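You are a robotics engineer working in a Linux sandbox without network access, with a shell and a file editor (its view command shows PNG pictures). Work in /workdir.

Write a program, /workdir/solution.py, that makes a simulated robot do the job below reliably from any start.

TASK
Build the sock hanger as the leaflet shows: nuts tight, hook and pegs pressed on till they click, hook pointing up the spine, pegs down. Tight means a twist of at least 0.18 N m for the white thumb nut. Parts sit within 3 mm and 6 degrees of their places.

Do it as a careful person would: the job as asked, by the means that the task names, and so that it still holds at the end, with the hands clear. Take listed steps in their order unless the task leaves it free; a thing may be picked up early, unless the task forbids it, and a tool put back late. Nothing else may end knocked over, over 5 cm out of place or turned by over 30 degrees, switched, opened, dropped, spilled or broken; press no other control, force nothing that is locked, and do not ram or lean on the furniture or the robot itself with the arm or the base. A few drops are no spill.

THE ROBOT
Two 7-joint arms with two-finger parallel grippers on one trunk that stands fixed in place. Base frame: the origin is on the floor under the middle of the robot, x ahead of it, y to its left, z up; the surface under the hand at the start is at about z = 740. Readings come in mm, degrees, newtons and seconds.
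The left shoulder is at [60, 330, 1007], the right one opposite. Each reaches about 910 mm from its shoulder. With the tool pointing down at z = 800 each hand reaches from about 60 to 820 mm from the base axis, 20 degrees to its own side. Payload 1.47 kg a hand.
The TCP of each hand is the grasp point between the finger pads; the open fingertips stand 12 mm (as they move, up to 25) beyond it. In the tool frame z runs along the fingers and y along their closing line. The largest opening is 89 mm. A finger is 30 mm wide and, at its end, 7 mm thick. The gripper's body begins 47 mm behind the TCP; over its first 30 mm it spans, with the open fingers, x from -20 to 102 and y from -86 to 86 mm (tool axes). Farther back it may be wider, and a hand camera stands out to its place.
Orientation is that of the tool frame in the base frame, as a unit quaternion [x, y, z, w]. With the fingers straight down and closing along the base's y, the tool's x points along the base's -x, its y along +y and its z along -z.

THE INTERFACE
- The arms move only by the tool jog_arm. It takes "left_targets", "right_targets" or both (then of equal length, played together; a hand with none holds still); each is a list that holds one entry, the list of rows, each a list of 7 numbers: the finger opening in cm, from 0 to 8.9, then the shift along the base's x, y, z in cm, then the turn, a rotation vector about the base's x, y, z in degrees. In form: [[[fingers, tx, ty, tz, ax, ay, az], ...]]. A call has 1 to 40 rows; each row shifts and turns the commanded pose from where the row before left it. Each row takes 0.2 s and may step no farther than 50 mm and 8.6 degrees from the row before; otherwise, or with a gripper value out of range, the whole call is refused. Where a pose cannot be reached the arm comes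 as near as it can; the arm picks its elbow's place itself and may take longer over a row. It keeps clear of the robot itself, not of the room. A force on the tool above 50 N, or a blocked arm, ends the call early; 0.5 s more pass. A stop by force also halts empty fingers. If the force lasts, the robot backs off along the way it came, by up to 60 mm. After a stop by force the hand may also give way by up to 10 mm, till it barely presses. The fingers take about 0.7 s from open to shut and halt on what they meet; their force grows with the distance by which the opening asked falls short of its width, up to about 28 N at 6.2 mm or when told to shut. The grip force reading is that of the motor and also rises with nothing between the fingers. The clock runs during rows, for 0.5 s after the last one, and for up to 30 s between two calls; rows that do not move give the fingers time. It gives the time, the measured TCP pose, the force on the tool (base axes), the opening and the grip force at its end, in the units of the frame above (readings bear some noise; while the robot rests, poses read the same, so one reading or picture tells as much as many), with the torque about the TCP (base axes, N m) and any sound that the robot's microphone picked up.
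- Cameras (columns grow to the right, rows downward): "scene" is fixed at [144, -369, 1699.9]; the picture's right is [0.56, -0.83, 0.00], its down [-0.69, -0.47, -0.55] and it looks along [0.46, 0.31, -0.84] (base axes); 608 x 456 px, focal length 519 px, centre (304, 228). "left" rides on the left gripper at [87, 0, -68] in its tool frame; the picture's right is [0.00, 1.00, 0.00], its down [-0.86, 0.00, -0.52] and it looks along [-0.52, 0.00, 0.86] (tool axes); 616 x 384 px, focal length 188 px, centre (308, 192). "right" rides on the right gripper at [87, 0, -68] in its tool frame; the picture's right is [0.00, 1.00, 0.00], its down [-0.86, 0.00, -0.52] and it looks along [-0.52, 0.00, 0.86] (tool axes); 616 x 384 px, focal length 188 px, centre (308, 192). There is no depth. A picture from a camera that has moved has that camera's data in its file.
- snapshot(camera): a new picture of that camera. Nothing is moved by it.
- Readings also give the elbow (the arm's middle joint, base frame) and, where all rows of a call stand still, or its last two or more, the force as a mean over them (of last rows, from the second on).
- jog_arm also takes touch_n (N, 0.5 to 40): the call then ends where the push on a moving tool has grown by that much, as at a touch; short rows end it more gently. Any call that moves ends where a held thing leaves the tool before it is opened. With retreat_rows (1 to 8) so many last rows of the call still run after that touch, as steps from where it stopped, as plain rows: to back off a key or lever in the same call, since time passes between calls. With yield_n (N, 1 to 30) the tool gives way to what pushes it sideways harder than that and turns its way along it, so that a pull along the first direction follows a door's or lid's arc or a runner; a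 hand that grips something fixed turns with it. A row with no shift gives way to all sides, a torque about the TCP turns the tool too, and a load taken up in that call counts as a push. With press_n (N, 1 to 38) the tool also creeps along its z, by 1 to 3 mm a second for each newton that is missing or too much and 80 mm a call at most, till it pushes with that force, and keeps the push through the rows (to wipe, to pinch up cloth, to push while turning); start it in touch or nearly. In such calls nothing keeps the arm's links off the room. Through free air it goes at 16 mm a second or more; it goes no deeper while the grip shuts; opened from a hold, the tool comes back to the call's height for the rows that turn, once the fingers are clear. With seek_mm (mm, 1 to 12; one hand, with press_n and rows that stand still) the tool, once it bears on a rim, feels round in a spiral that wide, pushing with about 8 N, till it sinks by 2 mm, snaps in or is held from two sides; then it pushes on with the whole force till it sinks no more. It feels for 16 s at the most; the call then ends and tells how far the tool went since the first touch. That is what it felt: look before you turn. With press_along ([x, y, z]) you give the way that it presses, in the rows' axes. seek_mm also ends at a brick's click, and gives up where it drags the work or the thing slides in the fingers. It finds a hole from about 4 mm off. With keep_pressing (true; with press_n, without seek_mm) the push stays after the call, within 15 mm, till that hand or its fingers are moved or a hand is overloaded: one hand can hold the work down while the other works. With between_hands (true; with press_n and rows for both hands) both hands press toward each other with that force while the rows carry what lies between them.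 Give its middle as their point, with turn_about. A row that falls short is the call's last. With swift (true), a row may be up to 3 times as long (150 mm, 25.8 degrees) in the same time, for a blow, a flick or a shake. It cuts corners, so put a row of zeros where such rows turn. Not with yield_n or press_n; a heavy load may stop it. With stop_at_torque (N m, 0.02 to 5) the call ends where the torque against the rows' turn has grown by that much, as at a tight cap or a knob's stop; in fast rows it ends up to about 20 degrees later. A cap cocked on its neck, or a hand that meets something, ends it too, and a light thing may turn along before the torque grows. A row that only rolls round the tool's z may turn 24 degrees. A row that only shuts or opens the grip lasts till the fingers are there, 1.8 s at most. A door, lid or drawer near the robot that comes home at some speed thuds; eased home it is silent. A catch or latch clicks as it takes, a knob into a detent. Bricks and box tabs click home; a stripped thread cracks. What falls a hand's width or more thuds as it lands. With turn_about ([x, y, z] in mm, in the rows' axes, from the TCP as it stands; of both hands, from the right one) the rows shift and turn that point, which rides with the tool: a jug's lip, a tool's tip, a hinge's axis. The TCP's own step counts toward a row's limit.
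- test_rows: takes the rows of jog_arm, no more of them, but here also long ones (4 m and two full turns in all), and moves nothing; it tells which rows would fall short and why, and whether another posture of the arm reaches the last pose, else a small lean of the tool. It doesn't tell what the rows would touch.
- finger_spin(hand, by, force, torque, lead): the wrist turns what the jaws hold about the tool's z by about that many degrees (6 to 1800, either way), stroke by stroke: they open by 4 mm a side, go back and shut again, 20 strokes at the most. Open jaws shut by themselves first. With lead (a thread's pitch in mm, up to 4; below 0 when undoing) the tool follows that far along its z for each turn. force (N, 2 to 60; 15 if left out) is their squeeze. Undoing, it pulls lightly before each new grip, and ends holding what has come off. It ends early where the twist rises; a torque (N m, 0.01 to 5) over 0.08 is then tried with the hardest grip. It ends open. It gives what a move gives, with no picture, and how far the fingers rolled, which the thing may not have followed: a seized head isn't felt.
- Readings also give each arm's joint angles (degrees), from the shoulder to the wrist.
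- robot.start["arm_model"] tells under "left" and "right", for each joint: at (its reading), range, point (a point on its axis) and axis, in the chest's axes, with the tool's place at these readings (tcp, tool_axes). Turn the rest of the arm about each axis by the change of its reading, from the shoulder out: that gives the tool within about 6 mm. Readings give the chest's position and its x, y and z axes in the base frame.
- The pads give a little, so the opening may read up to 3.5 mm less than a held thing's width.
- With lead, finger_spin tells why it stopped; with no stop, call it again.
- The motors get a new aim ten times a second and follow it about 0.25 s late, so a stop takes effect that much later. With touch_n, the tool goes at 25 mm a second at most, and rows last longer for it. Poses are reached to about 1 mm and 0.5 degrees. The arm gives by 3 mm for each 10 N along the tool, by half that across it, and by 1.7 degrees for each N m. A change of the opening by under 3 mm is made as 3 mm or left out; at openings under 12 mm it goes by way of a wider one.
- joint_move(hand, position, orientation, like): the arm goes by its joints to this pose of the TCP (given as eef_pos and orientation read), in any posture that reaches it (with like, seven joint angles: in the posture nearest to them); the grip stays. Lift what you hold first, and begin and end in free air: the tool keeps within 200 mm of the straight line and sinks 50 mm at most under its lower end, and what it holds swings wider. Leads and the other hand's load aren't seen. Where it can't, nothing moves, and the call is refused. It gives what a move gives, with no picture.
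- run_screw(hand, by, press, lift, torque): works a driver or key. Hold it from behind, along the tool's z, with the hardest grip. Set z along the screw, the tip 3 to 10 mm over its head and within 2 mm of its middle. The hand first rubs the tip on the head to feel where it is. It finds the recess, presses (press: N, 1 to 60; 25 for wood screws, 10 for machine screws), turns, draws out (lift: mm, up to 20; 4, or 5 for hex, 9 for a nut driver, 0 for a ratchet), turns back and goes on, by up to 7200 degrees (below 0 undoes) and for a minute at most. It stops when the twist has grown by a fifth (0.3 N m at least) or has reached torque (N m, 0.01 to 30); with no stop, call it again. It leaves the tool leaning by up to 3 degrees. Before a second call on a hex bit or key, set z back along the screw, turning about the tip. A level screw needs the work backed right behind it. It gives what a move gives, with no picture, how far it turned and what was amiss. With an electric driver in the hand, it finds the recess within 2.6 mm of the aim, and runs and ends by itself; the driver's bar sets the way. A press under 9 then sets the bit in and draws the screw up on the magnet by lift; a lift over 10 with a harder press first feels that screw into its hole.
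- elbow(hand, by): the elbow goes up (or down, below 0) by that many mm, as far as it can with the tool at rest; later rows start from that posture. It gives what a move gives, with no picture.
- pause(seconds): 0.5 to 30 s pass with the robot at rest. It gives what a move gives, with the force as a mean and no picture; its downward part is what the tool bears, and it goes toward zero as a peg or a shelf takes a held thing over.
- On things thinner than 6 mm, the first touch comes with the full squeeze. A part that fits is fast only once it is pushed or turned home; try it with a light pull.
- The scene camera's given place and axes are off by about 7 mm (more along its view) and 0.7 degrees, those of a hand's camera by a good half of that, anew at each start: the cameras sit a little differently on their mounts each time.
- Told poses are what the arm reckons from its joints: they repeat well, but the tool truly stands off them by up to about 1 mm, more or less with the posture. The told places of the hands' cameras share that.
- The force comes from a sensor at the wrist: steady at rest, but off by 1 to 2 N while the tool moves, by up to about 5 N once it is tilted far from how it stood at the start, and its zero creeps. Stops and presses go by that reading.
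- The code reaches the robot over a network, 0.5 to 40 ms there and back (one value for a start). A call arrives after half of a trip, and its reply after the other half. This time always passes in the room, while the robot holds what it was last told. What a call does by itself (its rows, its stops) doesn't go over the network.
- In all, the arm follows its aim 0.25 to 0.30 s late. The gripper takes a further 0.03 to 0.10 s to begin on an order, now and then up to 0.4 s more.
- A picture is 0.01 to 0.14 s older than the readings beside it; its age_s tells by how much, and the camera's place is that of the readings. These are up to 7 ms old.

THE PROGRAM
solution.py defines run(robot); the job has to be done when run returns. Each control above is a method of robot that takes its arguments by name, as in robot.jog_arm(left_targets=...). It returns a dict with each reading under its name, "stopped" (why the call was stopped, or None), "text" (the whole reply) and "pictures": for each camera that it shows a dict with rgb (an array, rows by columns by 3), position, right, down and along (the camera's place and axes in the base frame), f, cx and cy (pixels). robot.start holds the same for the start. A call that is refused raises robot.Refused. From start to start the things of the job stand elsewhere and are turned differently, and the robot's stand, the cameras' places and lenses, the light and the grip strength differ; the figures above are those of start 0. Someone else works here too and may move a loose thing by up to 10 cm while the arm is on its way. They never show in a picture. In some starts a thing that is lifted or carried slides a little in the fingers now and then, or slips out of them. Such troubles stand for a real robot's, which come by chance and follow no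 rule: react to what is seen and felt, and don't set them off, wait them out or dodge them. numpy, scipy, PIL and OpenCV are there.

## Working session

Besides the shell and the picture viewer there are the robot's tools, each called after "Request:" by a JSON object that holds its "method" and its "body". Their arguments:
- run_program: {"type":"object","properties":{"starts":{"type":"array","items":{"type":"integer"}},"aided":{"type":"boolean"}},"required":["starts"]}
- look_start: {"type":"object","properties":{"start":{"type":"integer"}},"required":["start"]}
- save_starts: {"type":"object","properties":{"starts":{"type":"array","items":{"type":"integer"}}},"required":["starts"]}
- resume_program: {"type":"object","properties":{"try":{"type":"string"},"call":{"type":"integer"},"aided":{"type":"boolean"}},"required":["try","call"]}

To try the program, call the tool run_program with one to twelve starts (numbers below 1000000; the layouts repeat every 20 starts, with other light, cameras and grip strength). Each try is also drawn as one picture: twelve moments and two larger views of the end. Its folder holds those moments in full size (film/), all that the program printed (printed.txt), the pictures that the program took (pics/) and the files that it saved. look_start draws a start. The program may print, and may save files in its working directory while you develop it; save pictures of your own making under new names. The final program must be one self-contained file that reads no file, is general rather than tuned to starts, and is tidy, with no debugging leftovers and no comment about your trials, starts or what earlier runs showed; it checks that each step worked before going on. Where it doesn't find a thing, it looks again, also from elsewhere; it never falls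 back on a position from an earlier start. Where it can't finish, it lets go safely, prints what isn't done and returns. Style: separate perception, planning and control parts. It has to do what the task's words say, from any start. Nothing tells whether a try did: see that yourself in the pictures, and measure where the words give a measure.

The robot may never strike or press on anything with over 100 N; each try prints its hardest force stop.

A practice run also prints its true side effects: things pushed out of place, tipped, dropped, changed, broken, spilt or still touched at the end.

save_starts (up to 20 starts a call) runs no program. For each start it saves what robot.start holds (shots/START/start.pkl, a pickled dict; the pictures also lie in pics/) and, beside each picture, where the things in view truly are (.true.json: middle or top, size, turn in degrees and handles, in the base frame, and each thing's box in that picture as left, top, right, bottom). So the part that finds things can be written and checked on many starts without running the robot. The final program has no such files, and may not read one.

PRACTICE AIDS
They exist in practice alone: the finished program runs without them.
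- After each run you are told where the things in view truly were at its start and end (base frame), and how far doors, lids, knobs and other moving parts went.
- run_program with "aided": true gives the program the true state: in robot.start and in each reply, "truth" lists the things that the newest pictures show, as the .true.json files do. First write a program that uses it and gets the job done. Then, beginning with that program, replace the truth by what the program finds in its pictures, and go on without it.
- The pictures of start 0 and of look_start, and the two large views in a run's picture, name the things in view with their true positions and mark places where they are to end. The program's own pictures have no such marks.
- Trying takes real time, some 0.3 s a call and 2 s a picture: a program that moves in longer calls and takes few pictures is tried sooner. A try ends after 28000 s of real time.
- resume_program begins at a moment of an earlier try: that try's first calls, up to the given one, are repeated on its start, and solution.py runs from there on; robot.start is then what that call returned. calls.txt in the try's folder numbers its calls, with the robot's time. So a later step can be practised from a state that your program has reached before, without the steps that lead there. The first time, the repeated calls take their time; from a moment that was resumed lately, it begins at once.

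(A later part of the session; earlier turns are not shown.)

```bash
cd /workdir; cat src/40_planning.py
```

```text
# ======================================================================================================
# Planning
# ======================================================================================================

HEADROOM = 46.0         # hands and what they carry travel this far above the board
ELBOW_ROOM = 20.0       # parts lie this far apart, so that a finger fits between them
RELAY_COST = 6.0        # of laying a part down and taking it anew
X, Y, Z = np.eye(3)

# A grip: the point between the pads, their closing line, the part's width there, how far the tips reach below.
# Each kind's first grip is the one that it is built in with; the others serve to move it or to turn it over.
Grip = namedtuple('Grip', 'point across width below')
Hold = namedtuple('Hold', 'hand grip stance opening width held cost fits', defaults=[False])


def bar_grips(kind):
    between_tabs = np.mean(PIN_X[kind][:2])
    return [Grip((0, 0, 11), Y, 18, 3), Grip((0, 0, 7), Z, 14, 5),
            *(Grip((side * between_tabs, 0, 7), Y, 12, 4) for side in (-1, 1)),
            *(Grip((side * PIN_X[kind][0], -16, 1.2), X, 12, 5) for side in (-1, 1))]


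GRIPS = {
    'spine': [Grip((0, -18, 3), X, 22, 2.2), *(Grip((0, y, 5), X, 22, 3.5) for y in STUD_Y.values()),
              Grip((0, STUD_Y['short'], 20), Y, 8, 6)],
    'short': bar_grips('short'),
    'long': bar_grips('long'),
    'nut': [*(Grip((0, 0, 10), direction(angle), 27, 5) for angle in range(0, 180, 15)), Grip((0, 0, 9), Z, 18, 6)],
    'hook': [Grip((0, 0, 11), X, 18, 5), Grip((0, 47.7, 5), X, 55.3, 3.5)],
    'peg': [Grip((0, -13, 5.5), X, 19, 4), Grip((0, -26, 6), Y, 64.3, 6), Grip((0, -44, 5.5), X, 12, 4),
            Grip((0, -30, 5.5), Z, 11.2, 6)],
}
# The tool's pitch, and where across the pads the part is held: when the tool leans, at their lower corner.
POSTURES = ((0, 0), (0, -9), (0, 9), (15, -8), (-15, 8), (30, -10), (42, -10))
PARKED = {hand: Stance(np.array([330.0, 330.0 * side, TABLE_Z + 260]), 0.0, 0.0) for hand, side in SIDE.items()}


def hand_points(stance, opening, held=None):
    """Points on the gripper and on what it holds, the latter given in the tool frame."""
    points = gripper_skin(round(opening))
    return apply(stance.pose, np.vstack([points, held.cloud[::5], held.hull]) if held else points)


def clearance(stance, opening, points):
    """The least distance of the points from the gripper."""
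    if not len(points):
        return np.inf
    local, boxes = apply(inverse(stance.pose), points)[:, None], gripper_boxes(opening)
    return np.linalg.norm(np.maximum(np.maximum(boxes[:, 0] - local, local - boxes[:, 1]), 0), axis=2).min()


def clouds_near(scene, spot, but):
    near = [part.cloud for part in scene.parts if part is not but and gap(part.middle, spot) < part.shape.radius + 130]
    return np.vstack(near + [np.zeros((0, 3))])


def is_feasible(scene, hand, stance, opening, held=None):
    return (can_take(hand, stance) and can_take(hand, stance.raised(HEADROOM), spare=0)
            and scene.bench.room(hand_points(stance, opening, held)) > 10)


def holds(scene, part, grips, postures, skews=(0,)):
    """All ways for either hand to take the part, clear of everything else; fingers that close askew swing it round."""
    found, others = [], clouds_near(scene, part.middle, but=part)
    for grip, swing, (pitch, aside), skew in product(grips, (90, -90), postures, skews):
        across, point = part.pose[:3, :3] @ grip.across, apply(part.pose, grip.point)
        if abs(across[2]) > 0.6:
            continue
        sin, cos = np.sin(np.radians(pitch)), np.cos(np.radians(pitch))
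        opening = min(grip.width + 13 + 6 * abs(across[2]) + 0.6 * abs(skew), 88)
        tip = max(fingertip(grip.width), fingertip(opening))
        depth = (grip.below - FINGER_HALF_WIDTH * abs(sin) - aside * sin) / cos
        stance = Stance.placing((aside, 0, tip - depth), point, wrapped(bearing(across) + skew + swing), pitch)
        skin = np.vstack([hand_points(stance, width) for width in (opening, grip.width)])
        stance = stance.raised(max(0, (scene.bench.ground_z(skin, margin=3) + 0.6 - skin[:, 2]).max()))
        hands = [hand for hand in SIDE if is_feasible(scene, hand, stance, opening)]
        if not hands:
            continue

        local = apply(inverse(stance.pose), part.cloud)
        bite = local[(np.abs(local[:, 0]) < FINGER_HALF_WIDTH) & (np.abs(local[:, 1]) < opening / 2)
                     & (local[:, 2] < fingertip(grip.width) - 1.5), 1]
        room = min(clearance(stance, opening, others), clearance(stance, grip.width, others),
                   clearance(stance, opening, part.cloud) + 2)
        if not len(bite) or np.ptp(bite) < grip.width * np.hypot(*across[:2]) - 2.2 or room < 2.5:
            continue

        levelling = Rotation.align_vectors([direction(bearing(across) + skew)], [across])[0].as_matrix()
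        held = part.at(inverse(stance.pose) @ pose_of(point, levelling) @ shifted(*-point) @ part.pose)
        width = max(grip.width, np.ptp(bite) * (abs(across[2]) < 0.1))
        cost = (abs(pitch) / 15 + abs(aside) / 18 + 3 * abs(across[2]) + max(0, 6 - room) / 2
                + gap(point, apply(part.pose, part.shape.weight_at)) / 40 + 0.7 * (grip.width != grips[0].width)
                + abs(skew) * grip.width / 300)
        for hand in hands:
            strain = max(0, abs(wrist_roll(hand, stance)) - 110) / 30 + max(0, 30 - reach_to_spare(hand, stance)) / 20
            found.append(Hold(hand, grip, stance, opening, width, held, cost + strain + max(0, -SIDE[hand] * point[1]) / 150))
    return found


def seat_pose(scene, seat, site):
    """Where the seat's part is to end; `site` stands in for the spine until that is in place."""
    if seat.parent is None:
        return site
    if seat.parent in scene.built:
        return scene.built[seat.parent].pose @ seat.place
    return seat_pose(scene, next(other for other in LEAFLET if other.name == seat.parent), site) @ seat.place


def stance_for(held, pose, hand):
    """The upright stance that brings the held part to the pose; a nut may have any yaw."""
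    facing = heading(hand, pose[:3, 3]) if held.kind == 'nut' else Stance.near(pose @ inverse(held.pose)).facing
    return Stance.placing(held.pose[:3, 3], pose[:3, 3], facing)


def fitting_holds(scene, part, pose):
    """The holds with which the part can go straight to that pose."""
    if tilt_of(part.pose) > 3:
        return []
    found = holds(scene, part, GRIPS[part.kind][:-1 if part.kind == 'nut' else 1], POSTURES[:1])
    if part.kind in ('peg', 'hook'):        # the camera has to stand out on the far side of the hanger
        found = [hold for hold in found if hold.held.pose[0, 1] > 0]
    return [hold._replace(cost=hold.cost + max(0, abs(wrist_roll(hold.hand, goal)) - 110) / 30, fits=True) for hold in found
            if is_feasible(scene, hold.hand, goal := stance_for(hold.held, pose, hold.hand), hold.opening, hold.held)]


def release_pitch(hold):
    """The pitch at which the held part is as upright as the hand can make it, and the tilt that then remains."""
    up = hold.held.pose[:3, 2]
    if abs(up[1]) > 0.7:
        return hold.stance.pitch, 90.0
    upright = bearing((-up[2], up[0]))
    pitch = float(np.clip(upright, -25, 60))
    return pitch, abs(upright - pitch)


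def moving_holds(scene, part):
    """The holds with which the part can be laid elsewhere; those that turn it face up cost least."""
    found, tilt = [], tilt_of(part.pose)
    grips = GRIPS[part.kind]
    for hold in holds(scene, part, grips, POSTURES) or holds(scene, part, grips, POSTURES, (18, -18, 32, -32)):
        pitch, left = release_pitch(hold)
        if left < 40 or left < tilt - 45 or abs(left - tilt) < 15:
            points = hand_points(hold.stance._replace(pitch=pitch), hold.grip.width, hold.held)
            drop = apply(hold.stance._replace(pitch=pitch).pose, hold.held.hull)[:, 2].min() - points[:, 2].min()
            found.append(hold._replace(cost=hold.cost + left / 10 + drop / 3 + hold.grip.width / 100))
    return found


def best_hold(scene, part, pose, bias):
    """The best way to take the part, if it can straight to `pose`; None if there is none. `bias` adds to the costs."""
    found = [] if pose is None else fitting_holds(scene, part, pose)
    if not found or min(hold.cost + bias(hold) for hold in found) > RELAY_COST:
        found += [hold._replace(cost=hold.cost + RELAY_COST) for hold in moving_holds(scene, part)]
    return min((hold._replace(cost=hold.cost + bias(hold)) for hold in found), key=lambda hold: hold.cost, default=None)


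def next_part(scene, seat, site, bias):
    """The part to take next for that seat, and the pose that it is to reach, or None if it is only in the way."""
    pose = seat_pose(scene, seat, site)
    blocking = in_the_way(scene, seat.kind, pose)
    if len(blocking) > 1 or (blocking and blocking[0].kind != seat.kind):
        wanted, pose = [part for part in blocking if part.kind != seat.kind] or blocking, None
    else:
        wanted = blocking or scene.loose_ones(seat.kind)
    ranked = [(hold.cost + gap(part.middle, site[:3, 3]) / 100, part) for part in wanted
              if (hold := best_hold(scene, part, pose, bias))]
    if ranked:
        return min(ranked, key=lambda entry: entry[0])[1], pose
    for part in wanted:
        if not part.examined:
            return part, pose
        for other in in_the_way(scene, part.kind, part.pose):
            if other is not part and best_hold(scene, other, None, bias):
                return other, None
    raise Setback('no hand can get hold of the part')


def free_ground(scene, part, site):
    """A map of how much room a part laid there would have; the edge of the board leaves none."""
    bench, taken = scene.bench, np.zeros(GRID_SIZE, np.uint8)
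    seated = [Part(seat.kind, seat_pose(scene, seat, site)) for seat in LEAFLET]
    for other in seated + [other for other in scene.parts if other is not part]:
        fill(taken, (other.hull[:, :2] - GRID_CORNER) / GRID_CELL, 1)
    cells = grid_points(bench.table_z)
    off_board = outside(bench.board, cells)
    standing = np.min([outside(planes, cells) for planes in bench.standing], axis=0)
    on_table = np.minimum(np.minimum(off_board - 5, -outside(bench.table, cells) - 20), standing - 80)
    support = np.where(off_board < 0, ELBOW_ROOM - 6 - off_board, on_table)
    return np.minimum(GRID_CELL * cv2.distanceTransform(1 - taken, cv2.DIST_L2, 5), support)


def resting_place(scene, part, hold, site, goal):
    """The stance in which the hand lays the part down, handy for taking it on to `goal`; None if there is none."""
    bench, room, (pitch, left) = scene.bench, free_ground(scene, part, site), release_pitch(hold)
    spots = grid_points(bench.board_z)[::5, ::5][room[::5, ::5] > 12]
    next_hands = [hand for hand in SIDE if gap(goal, SHOULDER[hand]) < 700] or list(SIDE)
    awkward = np.min([np.abs(np.linalg.norm((spots - SHOULDER[hand])[:, :2], axis=1) - 510)
                      + np.maximum(0, -SIDE[hand] * spots[:, 1]) / 2 for hand in next_hands], axis=0)
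    spot_cost = (np.linalg.norm(spots - goal, axis=1) / 300 + np.linalg.norm(spots - part.middle, axis=1) / 600
                 + np.maximum(0, awkward - 140) / 15 + 2 * (outside(bench.board, spots) > 0))
    ranked = []
    for facing in range(-180, 180, 15):
        lying = hold.held.at(Stance((0, 0, 0), facing, pitch).pose @ hold.held.pose)
        outline = np.unique(((lying.cloud - lying.middle)[:, :2] / 6).round(), axis=0) * 6
        cells = ((spots[:, None, :2] + outline - GRID_CORNER) / GRID_CELL).round().astype(int)
        ease = room[cells[..., 1].clip(0, GRID_SIZE[0] - 1), cells[..., 0].clip(0, GRID_SIZE[1] - 1)].min(1)
        askew = abs(wrapped(bearing(lying.pose[:3, 1 if left < 40 else 2]) - bench.ahead))
        cost = (spot_cost + np.maximum(0, 35 - ease) / 10 + 5 * (ease < ELBOW_ROOM) + max(0, askew - 45) / 25
                + abs(wrapped(facing - hold.stance.facing)) / 360)
        ranked += [(cost[i], facing, spots[i]) for i in np.flatnonzero(ease > 12)]
    for _, facing, spot in sorted(ranked, key=lambda entry: entry[0]):
        stance = Stance.placing(hold.held.middle, spot, facing, pitch)
        if can_take(hold.hand, stance):
            stance = stance.raised(bench.ground_z(spot) - hand_points(stance, hold.grip.width, hold.held)[:, 2].min())
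            if (is_feasible(scene, hold.hand, stance, hold.opening, hold.held)
                    and clearance(stance, hold.opening, clouds_near(scene, spot, but=part)) > 6):
                return stance
    return None


def in_the_way(scene, kind, pose, margin=ELBOW_ROOM - 3):
    """The loose parts that lie where a part of this kind is to go."""
    place = cKDTree(apply(pose, SHAPES[kind].cloud)[:, :2])
    return [part for part in scene.loose if place.query(part.cloud[:, :2])[0].min() < margin]


def site_cost(scene, site):
    """How ill a pose of the spine suits the job: all seats have to be on the board and within reach."""
    unbuilt = Scene(scene.bench)
    seated = [Part(seat.kind, seat_pose(unbuilt, seat, site)) for seat in LEAFLET]
    cost = abs(wrapped(bearing(site[:3, 1]) - scene.bench.ahead)) / 10
    for part in seated:
        overhang = outside(scene.bench.board, part.hull).max()
        spans = {hand: gap(part.pose[:3, 3], SHOULDER[hand]) + max(0, -SIDE[hand] * part.pose[1, 3] - 150) * 4
                 for hand in SIDE}
        if overhang > 12 or min(spans.values()) > 700:
            return np.inf
        nearby = [other.middle[1] for other in scene.loose_ones(part.kind)] or [0]
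        handy = spans['left' if np.median(nearby) > 0 else 'right']
        cost += max(0, overhang + 4) / 20 + min(max(0, handy - 670) / 40, 1)
    return cost


def choose_site(scene):
    """The pose of the spine, hook away from the robot, at which the fewest parts have to be cleared away."""
    bench, order = scene.bench, [seat.kind for seat in LEAFLET]
    unbuilt = Scene(bench)
    plan = [cKDTree(apply(seat_pose(unbuilt, seat, np.eye(4)), SHAPES[seat.kind].cloud)[:, :2]) for seat in LEAFLET]
    ranked = []
    for x, y in product(range(380, 700, 8), range(-120, 121, 12)):
        site = level(x, y, bench.board_z, bench.ahead - 90)
        if (cost := site_cost(scene, site)) < np.inf:
            for part in scene.loose:
                local = apply(inverse(site), part.cloud[::6])[:, :2]
                earlier = plan[:order.index(part.kind)]
                if np.abs(local).min(0).max() < 180 and any(seat.query(local)[0].min() < ELBOW_ROOM for seat in earlier):
                    cost += 2 if part.kind in PIN_X else 1
            ranked.append((cost + x / 200 + abs(y) / 200, x, y))
    if not ranked:
        raise Setback('the board has no place within reach to build on')
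    return level(*min(ranked)[1:], bench.board_z, bench.ahead - 90)


def viewpoint(scene, target, at_hand, merit_of):
    """The hand and stance for a close picture of the target; `merit_of` may favour some places of the camera."""
    ranked = []
    sight_lines = [np.array([right, down, 1]) for right in (0, 0.6, -0.6) for down in (-0.15, -0.55)]
    for hand, swing, pitch, lift in product(SIDE, range(-120, 121, 30), (0, -25, 20, 40), (0, 40, 80)):
        stance = Stance(np.zeros(3), heading(hand, target) + swing, pitch)
        stance = stance.raised(scene.bench.board_z + HEADROOM + lift - hand_points(stance, 0)[:, 2].min())
        camera = stance.pose @ CAMERA
        for line in sight_lines:
            sight = camera[:3, :3] @ line
            eye = target + sight * (camera[2, 3] - target[2]) / sight[2]
            blur = np.sum((eye - target) ** 2) / (eye - target)[2] / 188
            cost = blur + abs(pitch) / 200 + abs(swing) / 400 + gap(eye, SHOULDER[hand]) / 1000 - merit_of(eye)
            ranked.append((cost + 0.4 * (hand != at_hand), hand, stance.moved(eye - camera[:3, 3])))
    for _, hand, stance in sorted(ranked, key=lambda entry: entry[0]):
        if can_take(hand, stance) and scene.bench.room(hand_points(stance, 0)) > 15:
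            return hand, stance
    raise Setback('no camera gets near enough')


def side_view(part, side):
    """Favours cameras that look at the part aslant, from one of its long sides."""
    across = direction(bearing(part.pose[:3, 0 if part.kind in PIN_X else 1]) + 90 * side)
    return lambda eye: 3 * min((eye - part.middle) @ across / np.linalg.norm(eye - part.middle), 0.7)


def survey_stances(hand):
    return [Stance.placing(CAMERA[:3, 3], (x, y * SIDE[hand], TABLE_Z + 350), 0.0, pitch)
            for x, y, pitch in ((470, 330, 25), (470, 120, 25), (650, 120, 30), (650, 330, 30))]


def search_spots(scene):
    """Spots all over the table, in an order that is quick to visit."""
    spots = grid_points(scene.bench.board_z)[::55, 20::50]
    spots[1::2] = spots[1::2, ::-1]
    return [spot for spot in spots.reshape(-1, 3) if outside(scene.bench.table, spot) < 0 < scene.bench.room(spot)]


def probing_stance(scene, hand):
    """The shut fingertips on a bare spot of the board."""
    spots = grid_points(scene.bench.board_z)[::5, ::5].reshape(-1, 3)
    taken = cKDTree(np.vstack([part.cloud for part in scene.parts] + [np.zeros((1, 3))]))
    room = np.minimum(taken.query(spots)[0], -outside(scene.bench.board, spots))
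    spot = spots[np.argmax(np.minimum(room, 45) - np.linalg.norm(spots[:, :2] - (520, 100 * SIDE[hand]), axis=1) / 25)]
    return Stance.placing((0, 0, fingertip(0)), spot, heading(hand, spot))


def calibration_tours(scene, hand, targets):
    """Sets of stances that show some of the targets from three sides, the richest first."""
    ranked = []
    for target in targets:
        ahead = heading(hand, target.middle)
        tour = [Stance.placing(CAMERA[:3, 3], target.middle + direction(ahead + swing) * beyond + UP * 145, ahead + swing)
                for swing, beyond in ((-95, 15), (0, 15), (0, 90), (95, 15))]
        if all(is_feasible(scene, hand, stance, 0) for stance in tour):
            company = sum(gap(other.middle, target.middle) < 120 for other in targets)
            ranked.append((gap(target.middle, (500, 100 * SIDE[hand])) / 120 - min(company, 4), tour))
    return [tour for _, tour in sorted(ranked, key=lambda entry: entry[0])]


def holding_stance(scene, hand):
    """The edge of the shut fingertips on the hand's own end of the long bar, leaning away; None if out of reach."""
    bar = scene.built['long bar'].pose
    outward = bar[:3, 0] * np.sign(bar[1, 0]) * SIDE[hand]
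    spot = bar[:3, 3] + outward * (BAR_HALF_LENGTH['long'] - 6) + UP * BEAM_HEIGHT
    stances = [Stance.placing((FINGER_HALF_WIDTH, 0, fingertip(0)), spot, bearing(outward) + swing, -25.0)
               for swing in (0, 10, -10, 20, -20)]
    return next((stance for stance in stances if is_feasible(scene, hand, stance, 0)), None)


def tightening_roles(scene, nut):
    """The hand that holds the hanger down and the one that spins the nut."""
    roles = [(holder, spinner) for holder, spinner in (('right', 'left'), ('left', 'right'))
             if holding_stance(scene, holder) and is_feasible(scene, spinner, spinning_stance(spinner, nut.pose), 0)]
    if not roles:
        raise Setback('the hands cannot both get at the hanger')
    return min(roles, key=lambda role: gap(nut.middle, SHOULDER[role[1]]) - 60 * (role[1] == 'left'))


def spinning_stance(hand, seat_pose):
    """The fingers round a nut, wherever it is on its thread."""
    return Stance.placing((0, 0, fingertip(28)), apply(seat_pose, (0, 0, 10.5)), heading(hand, seat_pose[:3, 3]))


def pressing_stance(scene, part, hands):
    """The hand and stance with which a hook or peg is pressed on."""
    point, opening = PRESSES[part.kind]
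    stance = Stance.placing((0, 0, fingertip(opening)), apply(part.pose, point), bearing(part.pose[:3, 1]))
    for hand in hands:
        if is_feasible(scene, hand, stance, opening):
            return hand, stance, opening
    raise Setback('no hand can press there')


def between(hand, start, goal):
    """Stances along a straight move, rolling the way round that the wrist allows."""
    swing = heading(hand, goal.position) - heading(hand, start.position)
    turn = wrist_roll(hand, goal) - wrist_roll(hand, start) + swing
    count = 2 + int(max(gap(start.position, goal.position) / 30, abs(turn) / 12, abs(goal.pitch - start.pitch) / 12))
    return [Stance(start.position + share * (goal.position - start.position), start.facing + share * turn,
                   start.pitch + share * (goal.pitch - start.pitch)) for share in np.linspace(0, 1, count)]


def route(scene, hand, start, goal, opening, held=None):
    """Stances that lead up from the start, over everything, round leaflet and walls, and down to the goal."""
    if gap(start.position, goal.position) < 12 and abs(wrapped(goal.facing - start.facing)) + abs(goal.pitch - start.pitch) < 10:
        return [goal]
    floor = scene.bench.board_z + HEADROOM

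    def lifted(stance):
        return stance.raised(max(0, floor - hand_points(stance, opening, held)[:, 2].min()))

    first, last = lifted(start), lifted(goal)
    ways = [[]]
    for back, inward in ((0, 0), (70, 0), (140, 0), (70, 100), (140, 200)):
        near_start, near_goal = (stance.moved((-back, -np.clip(stance.position[1], -inward, inward), 0))
                                 for stance in (first, last))
        for spot in (near_goal.position, near_start.position, (near_start.position + near_goal.position) / 2):
            ways.append([lifted(first._replace(position=spot)), lifted(last._replace(position=spot))])
    best = None
    for way in ways:
        stops = [first, *way, last]
        steps = [step for a, b in zip(stops, stops[1:]) for step in between(hand, a, b)]
        swept = np.vstack([hand_points(step, opening, held) for step in steps])
        room = min(scene.bench.room(swept), 15) + min(0, *(reach_to_spare(hand, step) + 10 for step in steps))
        if best is None or room > best[0] + 2:
            best = room, [stop.raised(max(0, floor - 8 - swept[:, 2].min())) for stop in stops]
        if room > 9:
            break
    if best[0] < -5:
        raise Setback('there is no free way')
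    return best[1] + [goal]
```

```bash
cd /workdir; cat src/50_control.py
```

```text
# ======================================================================================================
# Control
# ======================================================================================================

HARDEST_PRESS = 45.0            # N
NUT_TORQUE, NUT_LEAD = 0.25, 1.25


class Link:
    """The robot, its latest readings, and how many clicks it has heard."""

    def __init__(self, robot):
        self.robot, self.readings, self.clicks = robot, dict(robot.start), 0

    def call(self, control, **arguments):
        """Runs a control and returns why it was stopped, or None."""
        try:
            reply = getattr(self.robot, control)(**arguments)
        except self.robot.Refused as refusal:
            raise Setback(f'the robot refused a call ({refusal})') from refusal
        self.readings.update(reply)
        self.clicks += any(sound in str(reply.get('heard')) for sound in ('snap', 'click'))
        return reply['stopped']


class Hand:
    """One arm with its gripper and camera. Each move starts from the measured pose, so errors don't add up."""

    def __init__(self, link, name):
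        self.link, self.name = link, name
        model = link.readings['arm_model'][name]
        self.roll_sign = -np.sign(np.dot(model['axis'][6], np.array(model['tool_axes'])[2]))
        self.opening = min(self.width, 89.0)
        self.mount = np.zeros(6)        # how the camera sits off its told place
        self.hold = None

    def read(self, quantity):
        return self.link.readings[f'{self.name}_{quantity}']

    @property
    def pose(self):
        return pose_of(self.read('eef_pos'), Rotation.from_quat(self.read('orientation')).as_matrix())

    @property
    def stance(self):
        return Stance.near(self.pose)

    @property
    def width(self):
        return self.read('gripper_width')

    @property
    def push(self):
        return self.read('ft_force')[2]

    @property
    def load(self):
        """The part between the fingers, in the base frame."""
        return self.hold.held.at(self.pose @ self.hold.held.pose) if self.hold else None

    @property
    def has_its_load(self):
        return self.hold is not None and self.hold.grip.width - 4 < self.width < self.hold.width + 3

    @property
    def bodies(self):
        return [apply(self.pose, corners_of(box)) for box in gripper_boxes(self.width)]

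    def picture(self):
        self.link.call('snapshot', camera=self.name)
        return Picture(self.link.readings['pictures'][self.name], self.mount).behind(self.bodies[:FINGER_BOXES])

    def row(self, shift=(0, 0, 0), turn=(0, 0, 0)):
        return [float(value) for value in (self.opening / 10, *np.divide(shift, 10), *turn)]

    def jog(self, rows, **options):
        """Plays the rows and returns why they were stopped, or None."""
        for first in range(0, len(rows), 40):
            if stopped := self.link.call('jog_arm', **{f'{self.name}_targets': [rows[first:first + 40]]}, **options):
                return stopped
        return None

    def rows_through(self, stances, step=45.0):
        """Straight rows through the stances, rolling the way round that the last joint allows."""
        rows, pose, roll = [], self.pose, self.roll_sign * self.read('joint angles')[6]
        for goal in stances:
            if goal is not stances[-1] and np.abs(goal.pose - pose)[:3].max(0) @ (50, 50, 50, 1) < 3:
                continue
            rows += [self.row()] * bool(rows)       # a halt, so that the corner isn't cut
            start = Stance.near(pose)
            swing = heading(self.name, goal.position) - heading(self.name, start.position)
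            turn = wrapped(goal.facing - start.facing)
            turn = min((turn - 360, turn, turn + 360), key=lambda angle: abs(roll + angle - swing))
            roll += turn - swing
            shift, lean = goal.position - start.position, goal.pitch - start.pitch
            count = int(np.ceil(max(np.linalg.norm(shift) / step, np.hypot(turn, lean) / 8, 1)))
            for share in np.arange(1, count + 1) / count:
                ahead = Stance(start.position + share * shift, start.facing + share * turn,
                               start.pitch + share * lean).pose
                spin = Rotation.from_matrix(ahead[:3, :3] @ pose[:3, :3].T).as_rotvec(degrees=True)
                rows.append(self.row(ahead[:3, 3] - pose[:3, 3], spin * min(1, 8.5 / (np.linalg.norm(spin) + 1e-9))))
                pose = ahead
        return rows

    def is_at(self, stance, within, askew=2.0):
        error = inverse(stance.pose) @ self.pose
        return (np.linalg.norm(error[:3, 3]) <= within
                and np.degrees(Rotation.from_matrix(error[:3, :3]).magnitude()) <= askew)

    def move(self, *stances, within=3.0):
        """Goes through free air, and makes up for what it misses of the last stance."""
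        for way in (stances, stances[-1:], stances[-1:]):
            if stopped := self.jog(self.rows_through(way) + [self.row()]):
                raise Setback(f'the {self.name} hand was {stopped}')
            if self.is_at(stances[-1], within):
                return
        if not self.is_at(stances[-1], within + 4, askew=4):
            raise Setback(f'the {self.name} hand falls short')

    def rise(self, height):
        self.move(self.stance.raised(height))

    def keep_elbow_up(self, slack=70):
        """Brings the elbow back over the line from shoulder to wrist, where the arm is nimblest."""
        sideways = direction(heading(self.name, apply(self.pose, (0, 0, -WRIST_BEHIND))) + 90)
        if abs((self.read('elbow') - SHOULDER[self.name]) @ sideways) > slack:
            self.link.call('elbow', hand=self.name, by=100)

    def set_fingers(self, opening):
        self.opening = opening
        self.jog([self.row()])

    def feel_toward(self, goal, force=2.5, step=1.5):
        """Goes slowly until the tool touches something; returns how far above the goal it ends."""
        self.jog(self.rows_through([goal], step), touch_n=force)
        return self.pose[2, 3] - goal.position[2]

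    def grasp(self, hold):
        """Takes a part from just above it and lifts it a little."""
        self.opening = hold.opening
        self.move(hold.stance.raised(22), within=2)
        if self.feel_toward(hold.stance, force=4, step=4) > 3:
            raise Setback('the fingers met something on their way down')
        offset = apply(inverse(self.pose), hold.stance.position) * (1, 0, 1)
        self.hold = hold._replace(held=hold.held.at(shifted(*offset) @ hold.held.pose))
        self.set_fingers(0)
        if not self.has_its_load:
            self.let_go()
            raise Setback('the fingers did not close on the part')
        self.rise(HEADROOM)

    def let_go(self):
        hold, self.hold = self.hold, None
        self.set_fingers(hold.opening)

    def set_down(self, stance):
        """Lowers the held part from just above the stance until it bears; returns how far above the stance."""
        self.move(stance.raised(7))
        return self.feel_toward(stance.raised(-3)) - 3

    def slip_on(self, goal, fit):
        """Lowers the held part over its pin, feeling round for the hole if need be; tells whether it is on."""
        self.move(goal.raised(fit.entry + 3), within=1.5)
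        self.feel_toward(goal.raised(fit.rest - 3))
        if self.pose[2, 3] > goal.position[2] + fit.rest + 3:
            self.jog([self.row()] * 5, press_n=5, seek_mm=4)
        return self.pose[2, 3] < goal.position[2] + fit.rest + 3

    def click_home(self, stance):
        """Presses down harder and harder until it clicks; tells whether it did."""
        self.move(stance.raised(4), within=1.5)
        way = -UP - 0.35 * direction(heading(self.name, stance.position))      # a pressing arm gives way outward
        clicks, zero, depth, stopped = self.link.clicks, self.push, 0.0, None
        while self.link.clicks == clicks and not stopped and self.push - zero < HARDEST_PRESS - 1.5 and depth < 50:
            step = min(6.0, (HARDEST_PRESS - self.push + zero) / 1.6)
            stopped = self.jog([self.row(way * step / 2)] * 2 + [self.row()])
            depth += step
        if not stopped:
            self.jog([self.row(-way * depth / 3)] * 3)
        self.move(stance.raised(20))
        return self.link.clicks > clicks

    def hold_down(self, stance):
        """Pins the work to the board until the hand's next move."""
        self.move(stance.raised(6))
        self.jog([self.row()] * 5, press_n=10, press_along=[0, 0, -1], keep_pressing=True)
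        if abs(self.pose[2, 3] - stance.position[2]) > 5:
            raise Setback('the finger missed the bar that it is to hold')

    def screw_down(self):
        """Spins the nut between the fingers; returns the angle after which it was tight, or None."""
        self.hold, angle = None, 0.0
        for _ in range(4):
            stopped = self.link.call('finger_spin', hand=self.name, by=1080, force=15, torque=NUT_TORQUE, lead=NUT_LEAD)
            self.opening = self.width
            angle += self.link.readings['fingers rolled']
            if stopped:
                return angle if 'torque asked' in stopped else None
        return None
```

```bash
cd /workdir; cat src/60_job.py; cat dbg_tail.py build.sh
```

```text
# ======================================================================================================
# The job
# ======================================================================================================

TRIES_PER_SEAT, MOVES_PER_SEAT = 6, 14
NUT_LEAST_TURN = 1000.0         # a nut that is tight sooner hasn't run down its thread


class Builder:
    def __init__(self, robot):
        self.link = Link(robot)
        self.hands = {name: Hand(self.link, name) for name in SIDE}
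        self.active = self.hands['right']
        self.scene = self.site = None
        self.done = set()               # the seats whose parts are fast
        self.failed_holds = []

    # ---- Getting about and looking

    def travel(self, hand, goal, opening=None):
        if opening is not None:
            hand.opening = opening
        if self.scene is None:
            return hand.move(goal)
        held = hand.hold.held if hand.hold else None
        hand.move(*route(self.scene, hand.name, hand.stance, goal, max(hand.width, hand.opening), held))
        hand.keep_elbow_up()

    def park(self, hand):
        if not hand.is_at(PARKED[hand.name], within=20, askew=10):
            self.travel(hand, PARKED[hand.name], opening=0)
            hand.keep_elbow_up(slack=25)

    def go(self, name, goal, opening=None):
        """Brings one hand to the goal, once the other is out of its way."""
        for hand in self.hands.values():
            if hand.name != name:
                self.park(hand)
        self.active = self.hands[name]
        self.travel(self.active, goal, opening)
        return self.active

    def look(self, hand):
        picture = hand.picture()
        self.scene.update(picture, hand.load)
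        return picture

    def look_at(self, spot, merit_of=lambda eye: 0.0):
        name, stance = viewpoint(self.scene, spot, self.active.name, merit_of)
        return self.look(self.go(name, stance, opening=0))

    def survey(self):
        return [(name, self.go(name, stance, opening=0).picture()) for name in SIDE for stance in survey_stances(name)]

    def search_for(self, kind):
        """Looks the table over, from above and then from close by, until a loose part of that kind shows."""
        for name in (self.active.name, *(name for name in SIDE if name != self.active.name)):
            for stance in survey_stances(name):
                self.look(self.go(name, stance, opening=0))
                if self.scene.loose_ones(kind):
                    return
        for spot in search_spots(self.scene):
            try:
                self.look_at(spot)
            except Setback:
                continue
            if self.scene.loose_ones(kind):
                return
        raise Setback('the part is nowhere to be seen')

    # ---- Getting to know the bench

    def map_out(self, pictures, board_z):
        self.scene = Scene(Bench(pictures, board_z))
        for picture in pictures:
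            self.scene.update(picture)

    def probe_board(self, name):
        stance = probing_stance(self.scene, name)
        hand = self.go(name, stance.raised(25), opening=0)
        height = hand.feel_toward(stance.raised(-25), force=3)
        hand.rise(HEADROOM)
        if height < 2:
            raise Setback('the board is not where it shows')
        return self.scene.bench.board_z - 25 + height

    def calibrate_camera(self, name):
        targets = [part for part in self.scene.loose if part.kind != 'nut' and self.scene.bench.bears_level(part)]
        for tour in calibration_tours(self.scene, name, targets)[:5]:
            pictures = [self.go(name, stance, opening=0).picture() for stance in tour]
            if (mount := calibrate(pictures, targets)) is not None:
                self.hands[name].mount = mount
                return pictures
        raise Setback(f'the {name} camera finds nothing to be checked against')

    def prepare(self):
        """Maps the bench, feels the height of the board, and finds how the cameras sit."""
        self.scene = None
        for hand in self.hands.values():
            hand.mount = np.zeros(6)
            self.park(hand)
        overview = self.survey()
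        pictures = [picture for _, picture in overview]
        self.map_out(pictures, TABLE_Z + BOARD_THICKNESS)
        board_z = self.probe_board('right')
        self.map_out(pictures, board_z)
        close_ups = self.calibrate_camera('right') + self.calibrate_camera('left')
        for name, picture in overview:
            picture.pose = picture.told @ twisted(self.hands[name].mount)
        self.map_out(pictures, board_z)
        for picture in close_ups:
            self.scene.update(picture)
        self.site = choose_site(self.scene)

    # ---- Taking and laying down

    def bias(self, hold):
        """Holds like one that failed cost more; the one that the hand is already over costs less."""
        def is_like(name, stance, within):
            return (name == hold.hand and gap(stance.position, hold.stance.position) < within
                    and abs(wrapped(stance.facing - hold.stance.facing)) < 20 and abs(stance.pitch - hold.stance.pitch) < 8)
        return (4 * sum(is_like(failed.hand, failed.stance, 8) for failed in self.failed_holds)
                + 0.4 * (hold.hand != self.active.name) - 0.6 * is_like(self.active.name, self.active.stance, 15))

    def examine(self, part, picture):
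        """Finds out exactly how the part lies, beginning with a close picture of it."""
        if part.examined:
            fit([part], [picture], LYING, NARROW_SEARCH)
        elif not self.scene.lies_flat(part, picture):
            pictures = [picture] + [self.look_at(part.middle, side_view(part, side)) for side in (-1, 1)]
            if part in self.scene.loose and not self.scene.find_attitude(part, pictures):
                self.scene.loose.remove(part)

    def take(self, part, pose):
        """Picks the part up and returns the hand; None if a closer look calls for a new plan."""
        seen_from = None
        for _ in range(5):
            hold = best_hold(self.scene, part, pose, self.bias)
            if hold is None and part.examined:
                return None
            if hold and seen_from and self.active.is_at(hold.stance.raised(HEADROOM), within=20, askew=25):
                break
            if hold:
                picture = self.look(self.go(hold.hand, hold.stance.raised(HEADROOM), hold.opening))
            else:
                picture = self.look_at(part.middle)
            stance = self.active.stance
            if part in self.scene.loose:
                self.examine(part, picture)
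            if part not in self.scene.loose:
                return None
            seen_from = hold and self.active.is_at(stance, within=2)
        else:
            raise Setback('the part looks different from each side')
        self.failed_holds.append(hold)
        part.examined = False
        try:
            self.active.grasp(hold)
        finally:
            if self.active.hold:
                self.scene.loose.remove(part)
        self.failed_holds.pop()
        return self.active

    def lay_down(self, hand, goal):
        """Lays the held part on free ground, handy for taking it on to `goal`."""
        stance = resting_place(self.scene, hand.load, hand.hold, self.site, goal)
        if stance is None:
            raise Setback('there is no room to lay the part down')
        self.go(hand.name, stance.raised(HEADROOM))
        hand.set_down(stance)
        part = hand.load
        hand.let_go()
        hand.rise(HEADROOM)
        self.scene.loose.append(self.scene.come_to_rest(part))

    # ---- Building

    def line_up(self, hand, seat):
        """The stance that seats the held part, from a picture that shows both it and the seat."""
        goal = stance_for(hand.hold.held, seat_pose(self.scene, seat, self.site), hand.name)
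        for _ in range(4):
            self.go(hand.name, goal.raised(FITS[seat.kind].entry + 14))
            picture = hand.picture()
            held = hand.hold.held if seat.kind == 'nut' else refit_held(hand.hold.held, hand.pose, picture)
            if held is None or tilt_of(hand.pose @ held.pose) > 5:
                raise Setback('the part has shifted in the fingers')
            hand.hold = hand.hold._replace(held=held)
            self.scene.update(picture, hand.load)
            pose = self.scene.locate_seat(seat, picture.behind(hand.load.bodies))
            if pose is None or in_the_way(self.scene, seat.kind, pose, margin=3):
                raise Setback('the seat is not to be seen or not free')
            before, goal = goal, stance_for(held, pose, hand.name)
            if gap(before.position, goal.position) < 6:
                return goal
        raise Setback('the seat does not stay put')

    def put_in(self, hand, seat):
        """Puts the held part in its seat, lets go, and checks that it lies right."""
        clicks = self.link.clicks
        if seat.parent is None:
            goal = stance_for(hand.hold.held, self.site, hand.name)
            self.go(hand.name, goal.raised(HEADROOM)).set_down(goal)
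        elif not any(hand.slip_on(self.line_up(hand, seat), FITS[seat.kind]) for _ in range(2)):
            raise Setback('the part does not go on')
        self.scene.build_in(seat, level(*hand.load.pose[:2, 3], self.scene.bench.board_z, yaw_of(hand.load.pose)))
        hand.let_go()
        hand.rise(24)
        if self.link.clicks > clicks and seat.kind in PRESSES:
            self.done.add(seat.name)

    def check(self, seat, picture):
        if seat.parent and seat.kind != 'nut':
            distance, angle = self.scene.misfit(seat, picture)
            if distance > 3 or angle > 4:
                self.done.discard(seat.name)
                self.scene.take_out(seat)
                raise Setback('the part does not lie right in its seat')

    def tighten(self, seat):
        """Spins the nut tight while the other hand holds the hanger down."""
        nut = self.scene.built[seat.name]
        holder, hand = (self.hands[name] for name in tightening_roles(self.scene, nut))
        stance = holding_stance(self.scene, holder.name)
        self.go(hand.name, spinning_stance(hand.name, nut.pose).raised(35), opening=42)
        self.travel(holder, stance.raised(HEADROOM), opening=0)
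        holder.hold_down(stance)
        picture = hand.picture().behind(holder.bodies)
        self.scene.follow_assembly(picture)
        pose = self.scene.locate_seat(seat, picture)
        if pose is None:
            raise Setback('the nut is not to be seen')
        stance = spinning_stance(hand.name, pose)
        hand.move(stance.raised(18), within=1)
        if hand.feel_toward(stance, force=4, step=4) > 3:
            raise Setback('the fingers met something on their way down')
        angle = hand.screw_down()
        hand.rise(HEADROOM)
        holder.rise(HEADROOM)
        self.park(holder)
        self.look(hand)
        if angle is None:
            raise Setback('the nut does not come tight')

    def press_on(self, seat, picture):
        part = self.scene.built[seat.name]
        part = part.at(self.scene.locate_seat(seat, picture))
        name, stance, opening = pressing_stance(self.scene, part, (self.active.name, *SIDE))
        if not self.go(name, stance.raised(14), opening).click_home(stance):
            raise Setback('the part does not click')

    def fill(self, seat):
        for _ in range(MOVES_PER_SEAT):
            if not self.scene.loose_ones(seat.kind):
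                self.search_for(seat.kind)
            part, pose = next_part(self.scene, seat, self.site, self.bias)
            if hand := self.take(part, pose):
                if hand.hold.fits:
                    return self.put_in(hand, seat)
                self.lay_down(hand, part.middle if pose is None else pose[:3, 3])
        raise Setback('no part gets to the seat')

    def build(self, seat):
        if seat.name in self.scene.built:
            picture = self.look_at(self.scene.built[seat.name].middle)
        else:
            self.fill(seat)
            picture = self.look(self.active)
        self.check(seat, picture)
        if seat.kind == 'nut':
            self.tighten(seat)
        elif seat.kind in PRESSES and seat.name not in self.done:
            self.press_on(seat, picture)
        self.done.add(seat.name)

    def recover(self):
        """Brings the hands up, lays down what they hold, and looks at what has happened."""
        for hand in self.hands.values():
            if not hand.has_its_load:
                hand.hold = None
            if hand.pose[2, 3] < self.scene.bench.board_z + HEADROOM + 20:
                hand.rise(HEADROOM)
        hand = self.active
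        if hand.hold:
            self.lay_down(hand, hand.load.middle)
        self.look(hand)

    def withdraw(self):
        for hand in self.hands.values():
            self.park(hand)

    def attempt(self, step, *arguments):
        for _ in range(TRIES_PER_SEAT):
            try:
                if self.is_upset:
                    self.recover()
                self.is_upset = False
                step(*arguments)
                return True
            except Setback as setback:
                self.is_upset = self.site is not None
                print(f'{arguments[0].name if arguments else "bench"}: {setback}')
        return False

    is_upset = False

    def run(self):
        if self.attempt(self.prepare):
            for seat in LEAFLET:
                if not self.attempt(self.build, seat) and seat.kind != 'peg':
                    break
        self.attempt(self.withdraw)
        undone = [seat.name for seat in LEAFLET if seat.name not in self.done]
        print('Not done: ' + ', '.join(undone) if undone else 'The sock hanger is built.')


def run(robot):
    Builder(robot).run()


# ---- development wrapper
import pickle, functools, traceback, time as _time
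_NAME={'white hanger spine':'spine','long teal bar':'long','short teal bar':'short','pink hanger peg':'peg','white hanger hook':'hook','white thumb nut':'nut'}
_CENTRE=dict(spine=(0,0,13.5),long=(0,-6,7),short=(0,-6,7),peg=(0,-25.7,6),hook=(0,33,8),nut=(0,0,9))
_G=dict(depth=0,n=0,shots=[],truth=[],b=None,f=None)
def _log(*a):
    t=_G['b'].link.readings['t'] if _G['b'] else 0
    _G['f'].write(f"{t:7.1f} {'  '*_G['depth']}"+' '.join(str(x) for x in a)+'\n'); _G['f'].flush()
def _r(v,n=1): return '['+','.join(f'{x:.{n}f}' for x in np.ravel(v))+']'
def _err(kind,pose):
    T=[t for t in _G['truth'] if _NAME.get(t['name'])==kind]
    if not T: return ''
    c=apply(pose,_CENTRE[kind]); t=min(T,key=lambda t:gap(t['centre'],c))
    return f" err{_r(np.r_[c-t['centre'],0 if kind=='nut' else wrapped(yaw_of(pose)-t['yaw'])])}tt{t.get('tilt')}"
def _s(x):
    if isinstance(x,Part): return f"<{x.kind} {_r(x.middle,0)} y{yaw_of(x.pose):.0f} t{tilt_of(x.pose):.0f}>"
    if isinstance(x,Hold): return f"<hold {x.hand} g{[g is x.grip for g in GRIPS[x.held.kind]].index(True)} {_s(x.stance)} c{x.cost:.1f} {'fits' if x.fits else 'relay'}>"
    if isinstance(x,Stance): return f"{_r(x.position)}f{x.facing:.0f}p{x.pitch:.0f}"
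    if isinstance(x,(Seat,Hand)): return x.name
    if isinstance(x,(Picture,Scene,Builder)) or callable(x): return ''
    if isinstance(x,np.ndarray): return _r(np.r_[x[:3,3],yaw_of(x)]) if x.shape==(4,4) else _r(x,2)
    if isinstance(x,(tuple,list)): return '('+' '.join(_s(y) for y in x)+')'
    if isinstance(x,float): return f'{x:.2f}'
    return str(x)
def _trace(owner,name,enter=True,extra=None):
    f=owner[name] if isinstance(owner,dict) else getattr(owner,name)
    @functools.wraps(f)
    def g(*a,**k):
        if enter: _log('>',name,_s(a))
        _G['depth']+=1
        try: r=f(*a,**k)
        except Setback as e:
            _G['depth']-=1; _log('!',name,e); raise
        _G['depth']-=1
        _log('<' if enter else '=',name,'' if enter else _s(a),'->',_s(r),extra(r,*a) if extra else '')
        return r
    if isinstance(owner,dict): owner[name]=g
    else: setattr(owner,name,g)
_call=Link.call
def _logged(self,control,**k):
    _G['n']+=1
    before=self.clicks; st=_call(self,control,**k); R=self.readings
    h=k.get('hand') or k.get('camera') or ('left' if 'left_targets' in k else 'right')
    if control=='snapshot':
        b=_G['b']; hand=b.hands[h]; _G['truth']=R.get('truth') or []
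        sc=b.scene
        _G['shots'].append(dict(call=_G['n'],t=R['t'],hand=h,shot={a:v for a,v in R['pictures'][h].items() if a!='rgb'},tool=hand.pose,opening=hand.width,mount=hand.mount.copy(),truth=_G['truth'],
            held=(hand.hold.held.kind,hand.hold.held.pose.copy()) if hand.hold else None,site=b.site,play=dict(sc.play) if sc else None,
            bench=dict(vars(sc.bench)) if sc else None,loose=[(q.kind,q.pose.copy(),q.blur,q.examined) for q in sc.loose] if sc else None,built={a:(q.kind,q.pose.copy()) for a,q in sc.built.items()} if sc else None))
        _log(f"#{_G['n']} picture {len(_G['shots'])-1} {h}")
    else:
        rows=k.get(h+'_targets',[[]])[0]
        _log(f"#{_G['n']} {control} {h} {len(rows)}",{a:v for a,v in k.items() if 'targets' not in a and a!='hand'} or '',_r(R[h+'_eef_pos']),'F',_r(R[h+'_ft_force']),'w',R[h+'_gripper_width'],'CLICK' if self.clicks>before else '',(st or '')[:110],R.get('heard') or '',R.get('fingers rolled') if control=='finger_spin' else '')
    R.pop('heard',None)
    return st
Link.call=_logged
for _n in 'prepare search_for probe_board calibrate_camera take lay_down line_up put_in tighten press_on build recover look_at'.split(): _trace(Builder,_n)
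for _n in 'grasp slip_on click_home set_down hold_down'.split(): _trace(Hand,_n)
_trace(Hand,'screw_down'); _trace(Hand,'feel_toward',False)
_trace(Builder,'examine',True,lambda r,b,q,p: _s(q)+_err(q.kind,q.pose)+f' agr{agreement([q],[p]):.2f}')
_trace(Scene,'locate_seat',False); _trace(Scene,'misfit',False)
_trace(Scene,'find_attitude',False,lambda r,sc,q,P: f'merit{merit(q,P):.2f}')
_trace(globals(),'refit_held',False,lambda r,held,tool,p: '' if r is None else f"d{_r(r.pose[:3,3]-held.pose[:3,3])} tilt{tilt_of(tool@r.pose):.1f} agr{agreement([r.at(tool@r.pose)],[p]):.2f}"+_err(r.kind,tool@r.pose))
for _n in 'calibrate next_part choose_site resting_place'.split(): _trace(globals(),_n,False)
_update=Scene.update
def _upd(self,picture,held=None):
    old=list(self.loose); sp=self.built['spine'].pose.copy() if self.built else None
    _update(self,picture,held)
    new=[q for q in self.loose if q not in old]; gone=[q for q in old if q not in self.loose]
    txt=''.join(' +'+_s(q)+_err(q.kind,q.pose) for q in new)+''.join(' -'+_s(q) for q in gone)
    if sp is not None:
        q=self.built['spine'].pose
        if np.abs(q-sp).max()>1e-6: txt+=f" frame{_r(np.r_[(q-sp)[:2,3],wrapped(yaw_of(q)-yaw_of(sp))])}"+_err('spine',q)+' play'+_r(list(self.play.values()))
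    if txt: _log('scene',txt)
Scene.update=_upd
def run(robot):
    _G['f']=open('trace.txt','w'); b=_G['b']=Builder(robot)
    try: b.run()
    except Exception:
        _log(traceback.format_exc()); print(traceback.format_exc()[-700:])
    finally:
        pickle.dump(_G['shots'],open('shots.pkl','wb'))
        print('t',b.link.readings['t'],'cpu',round(_time.process_time()))
#!/bin/bash
cd /workdir; cat src/*.py > solution.py
[ "$1" = dbg ] && cat dbg_tail.py >> solution.py
[ -n "$2" ] && echo "$2" >> solution.py
python3 -c "import solution" && wc -l solution.py
```

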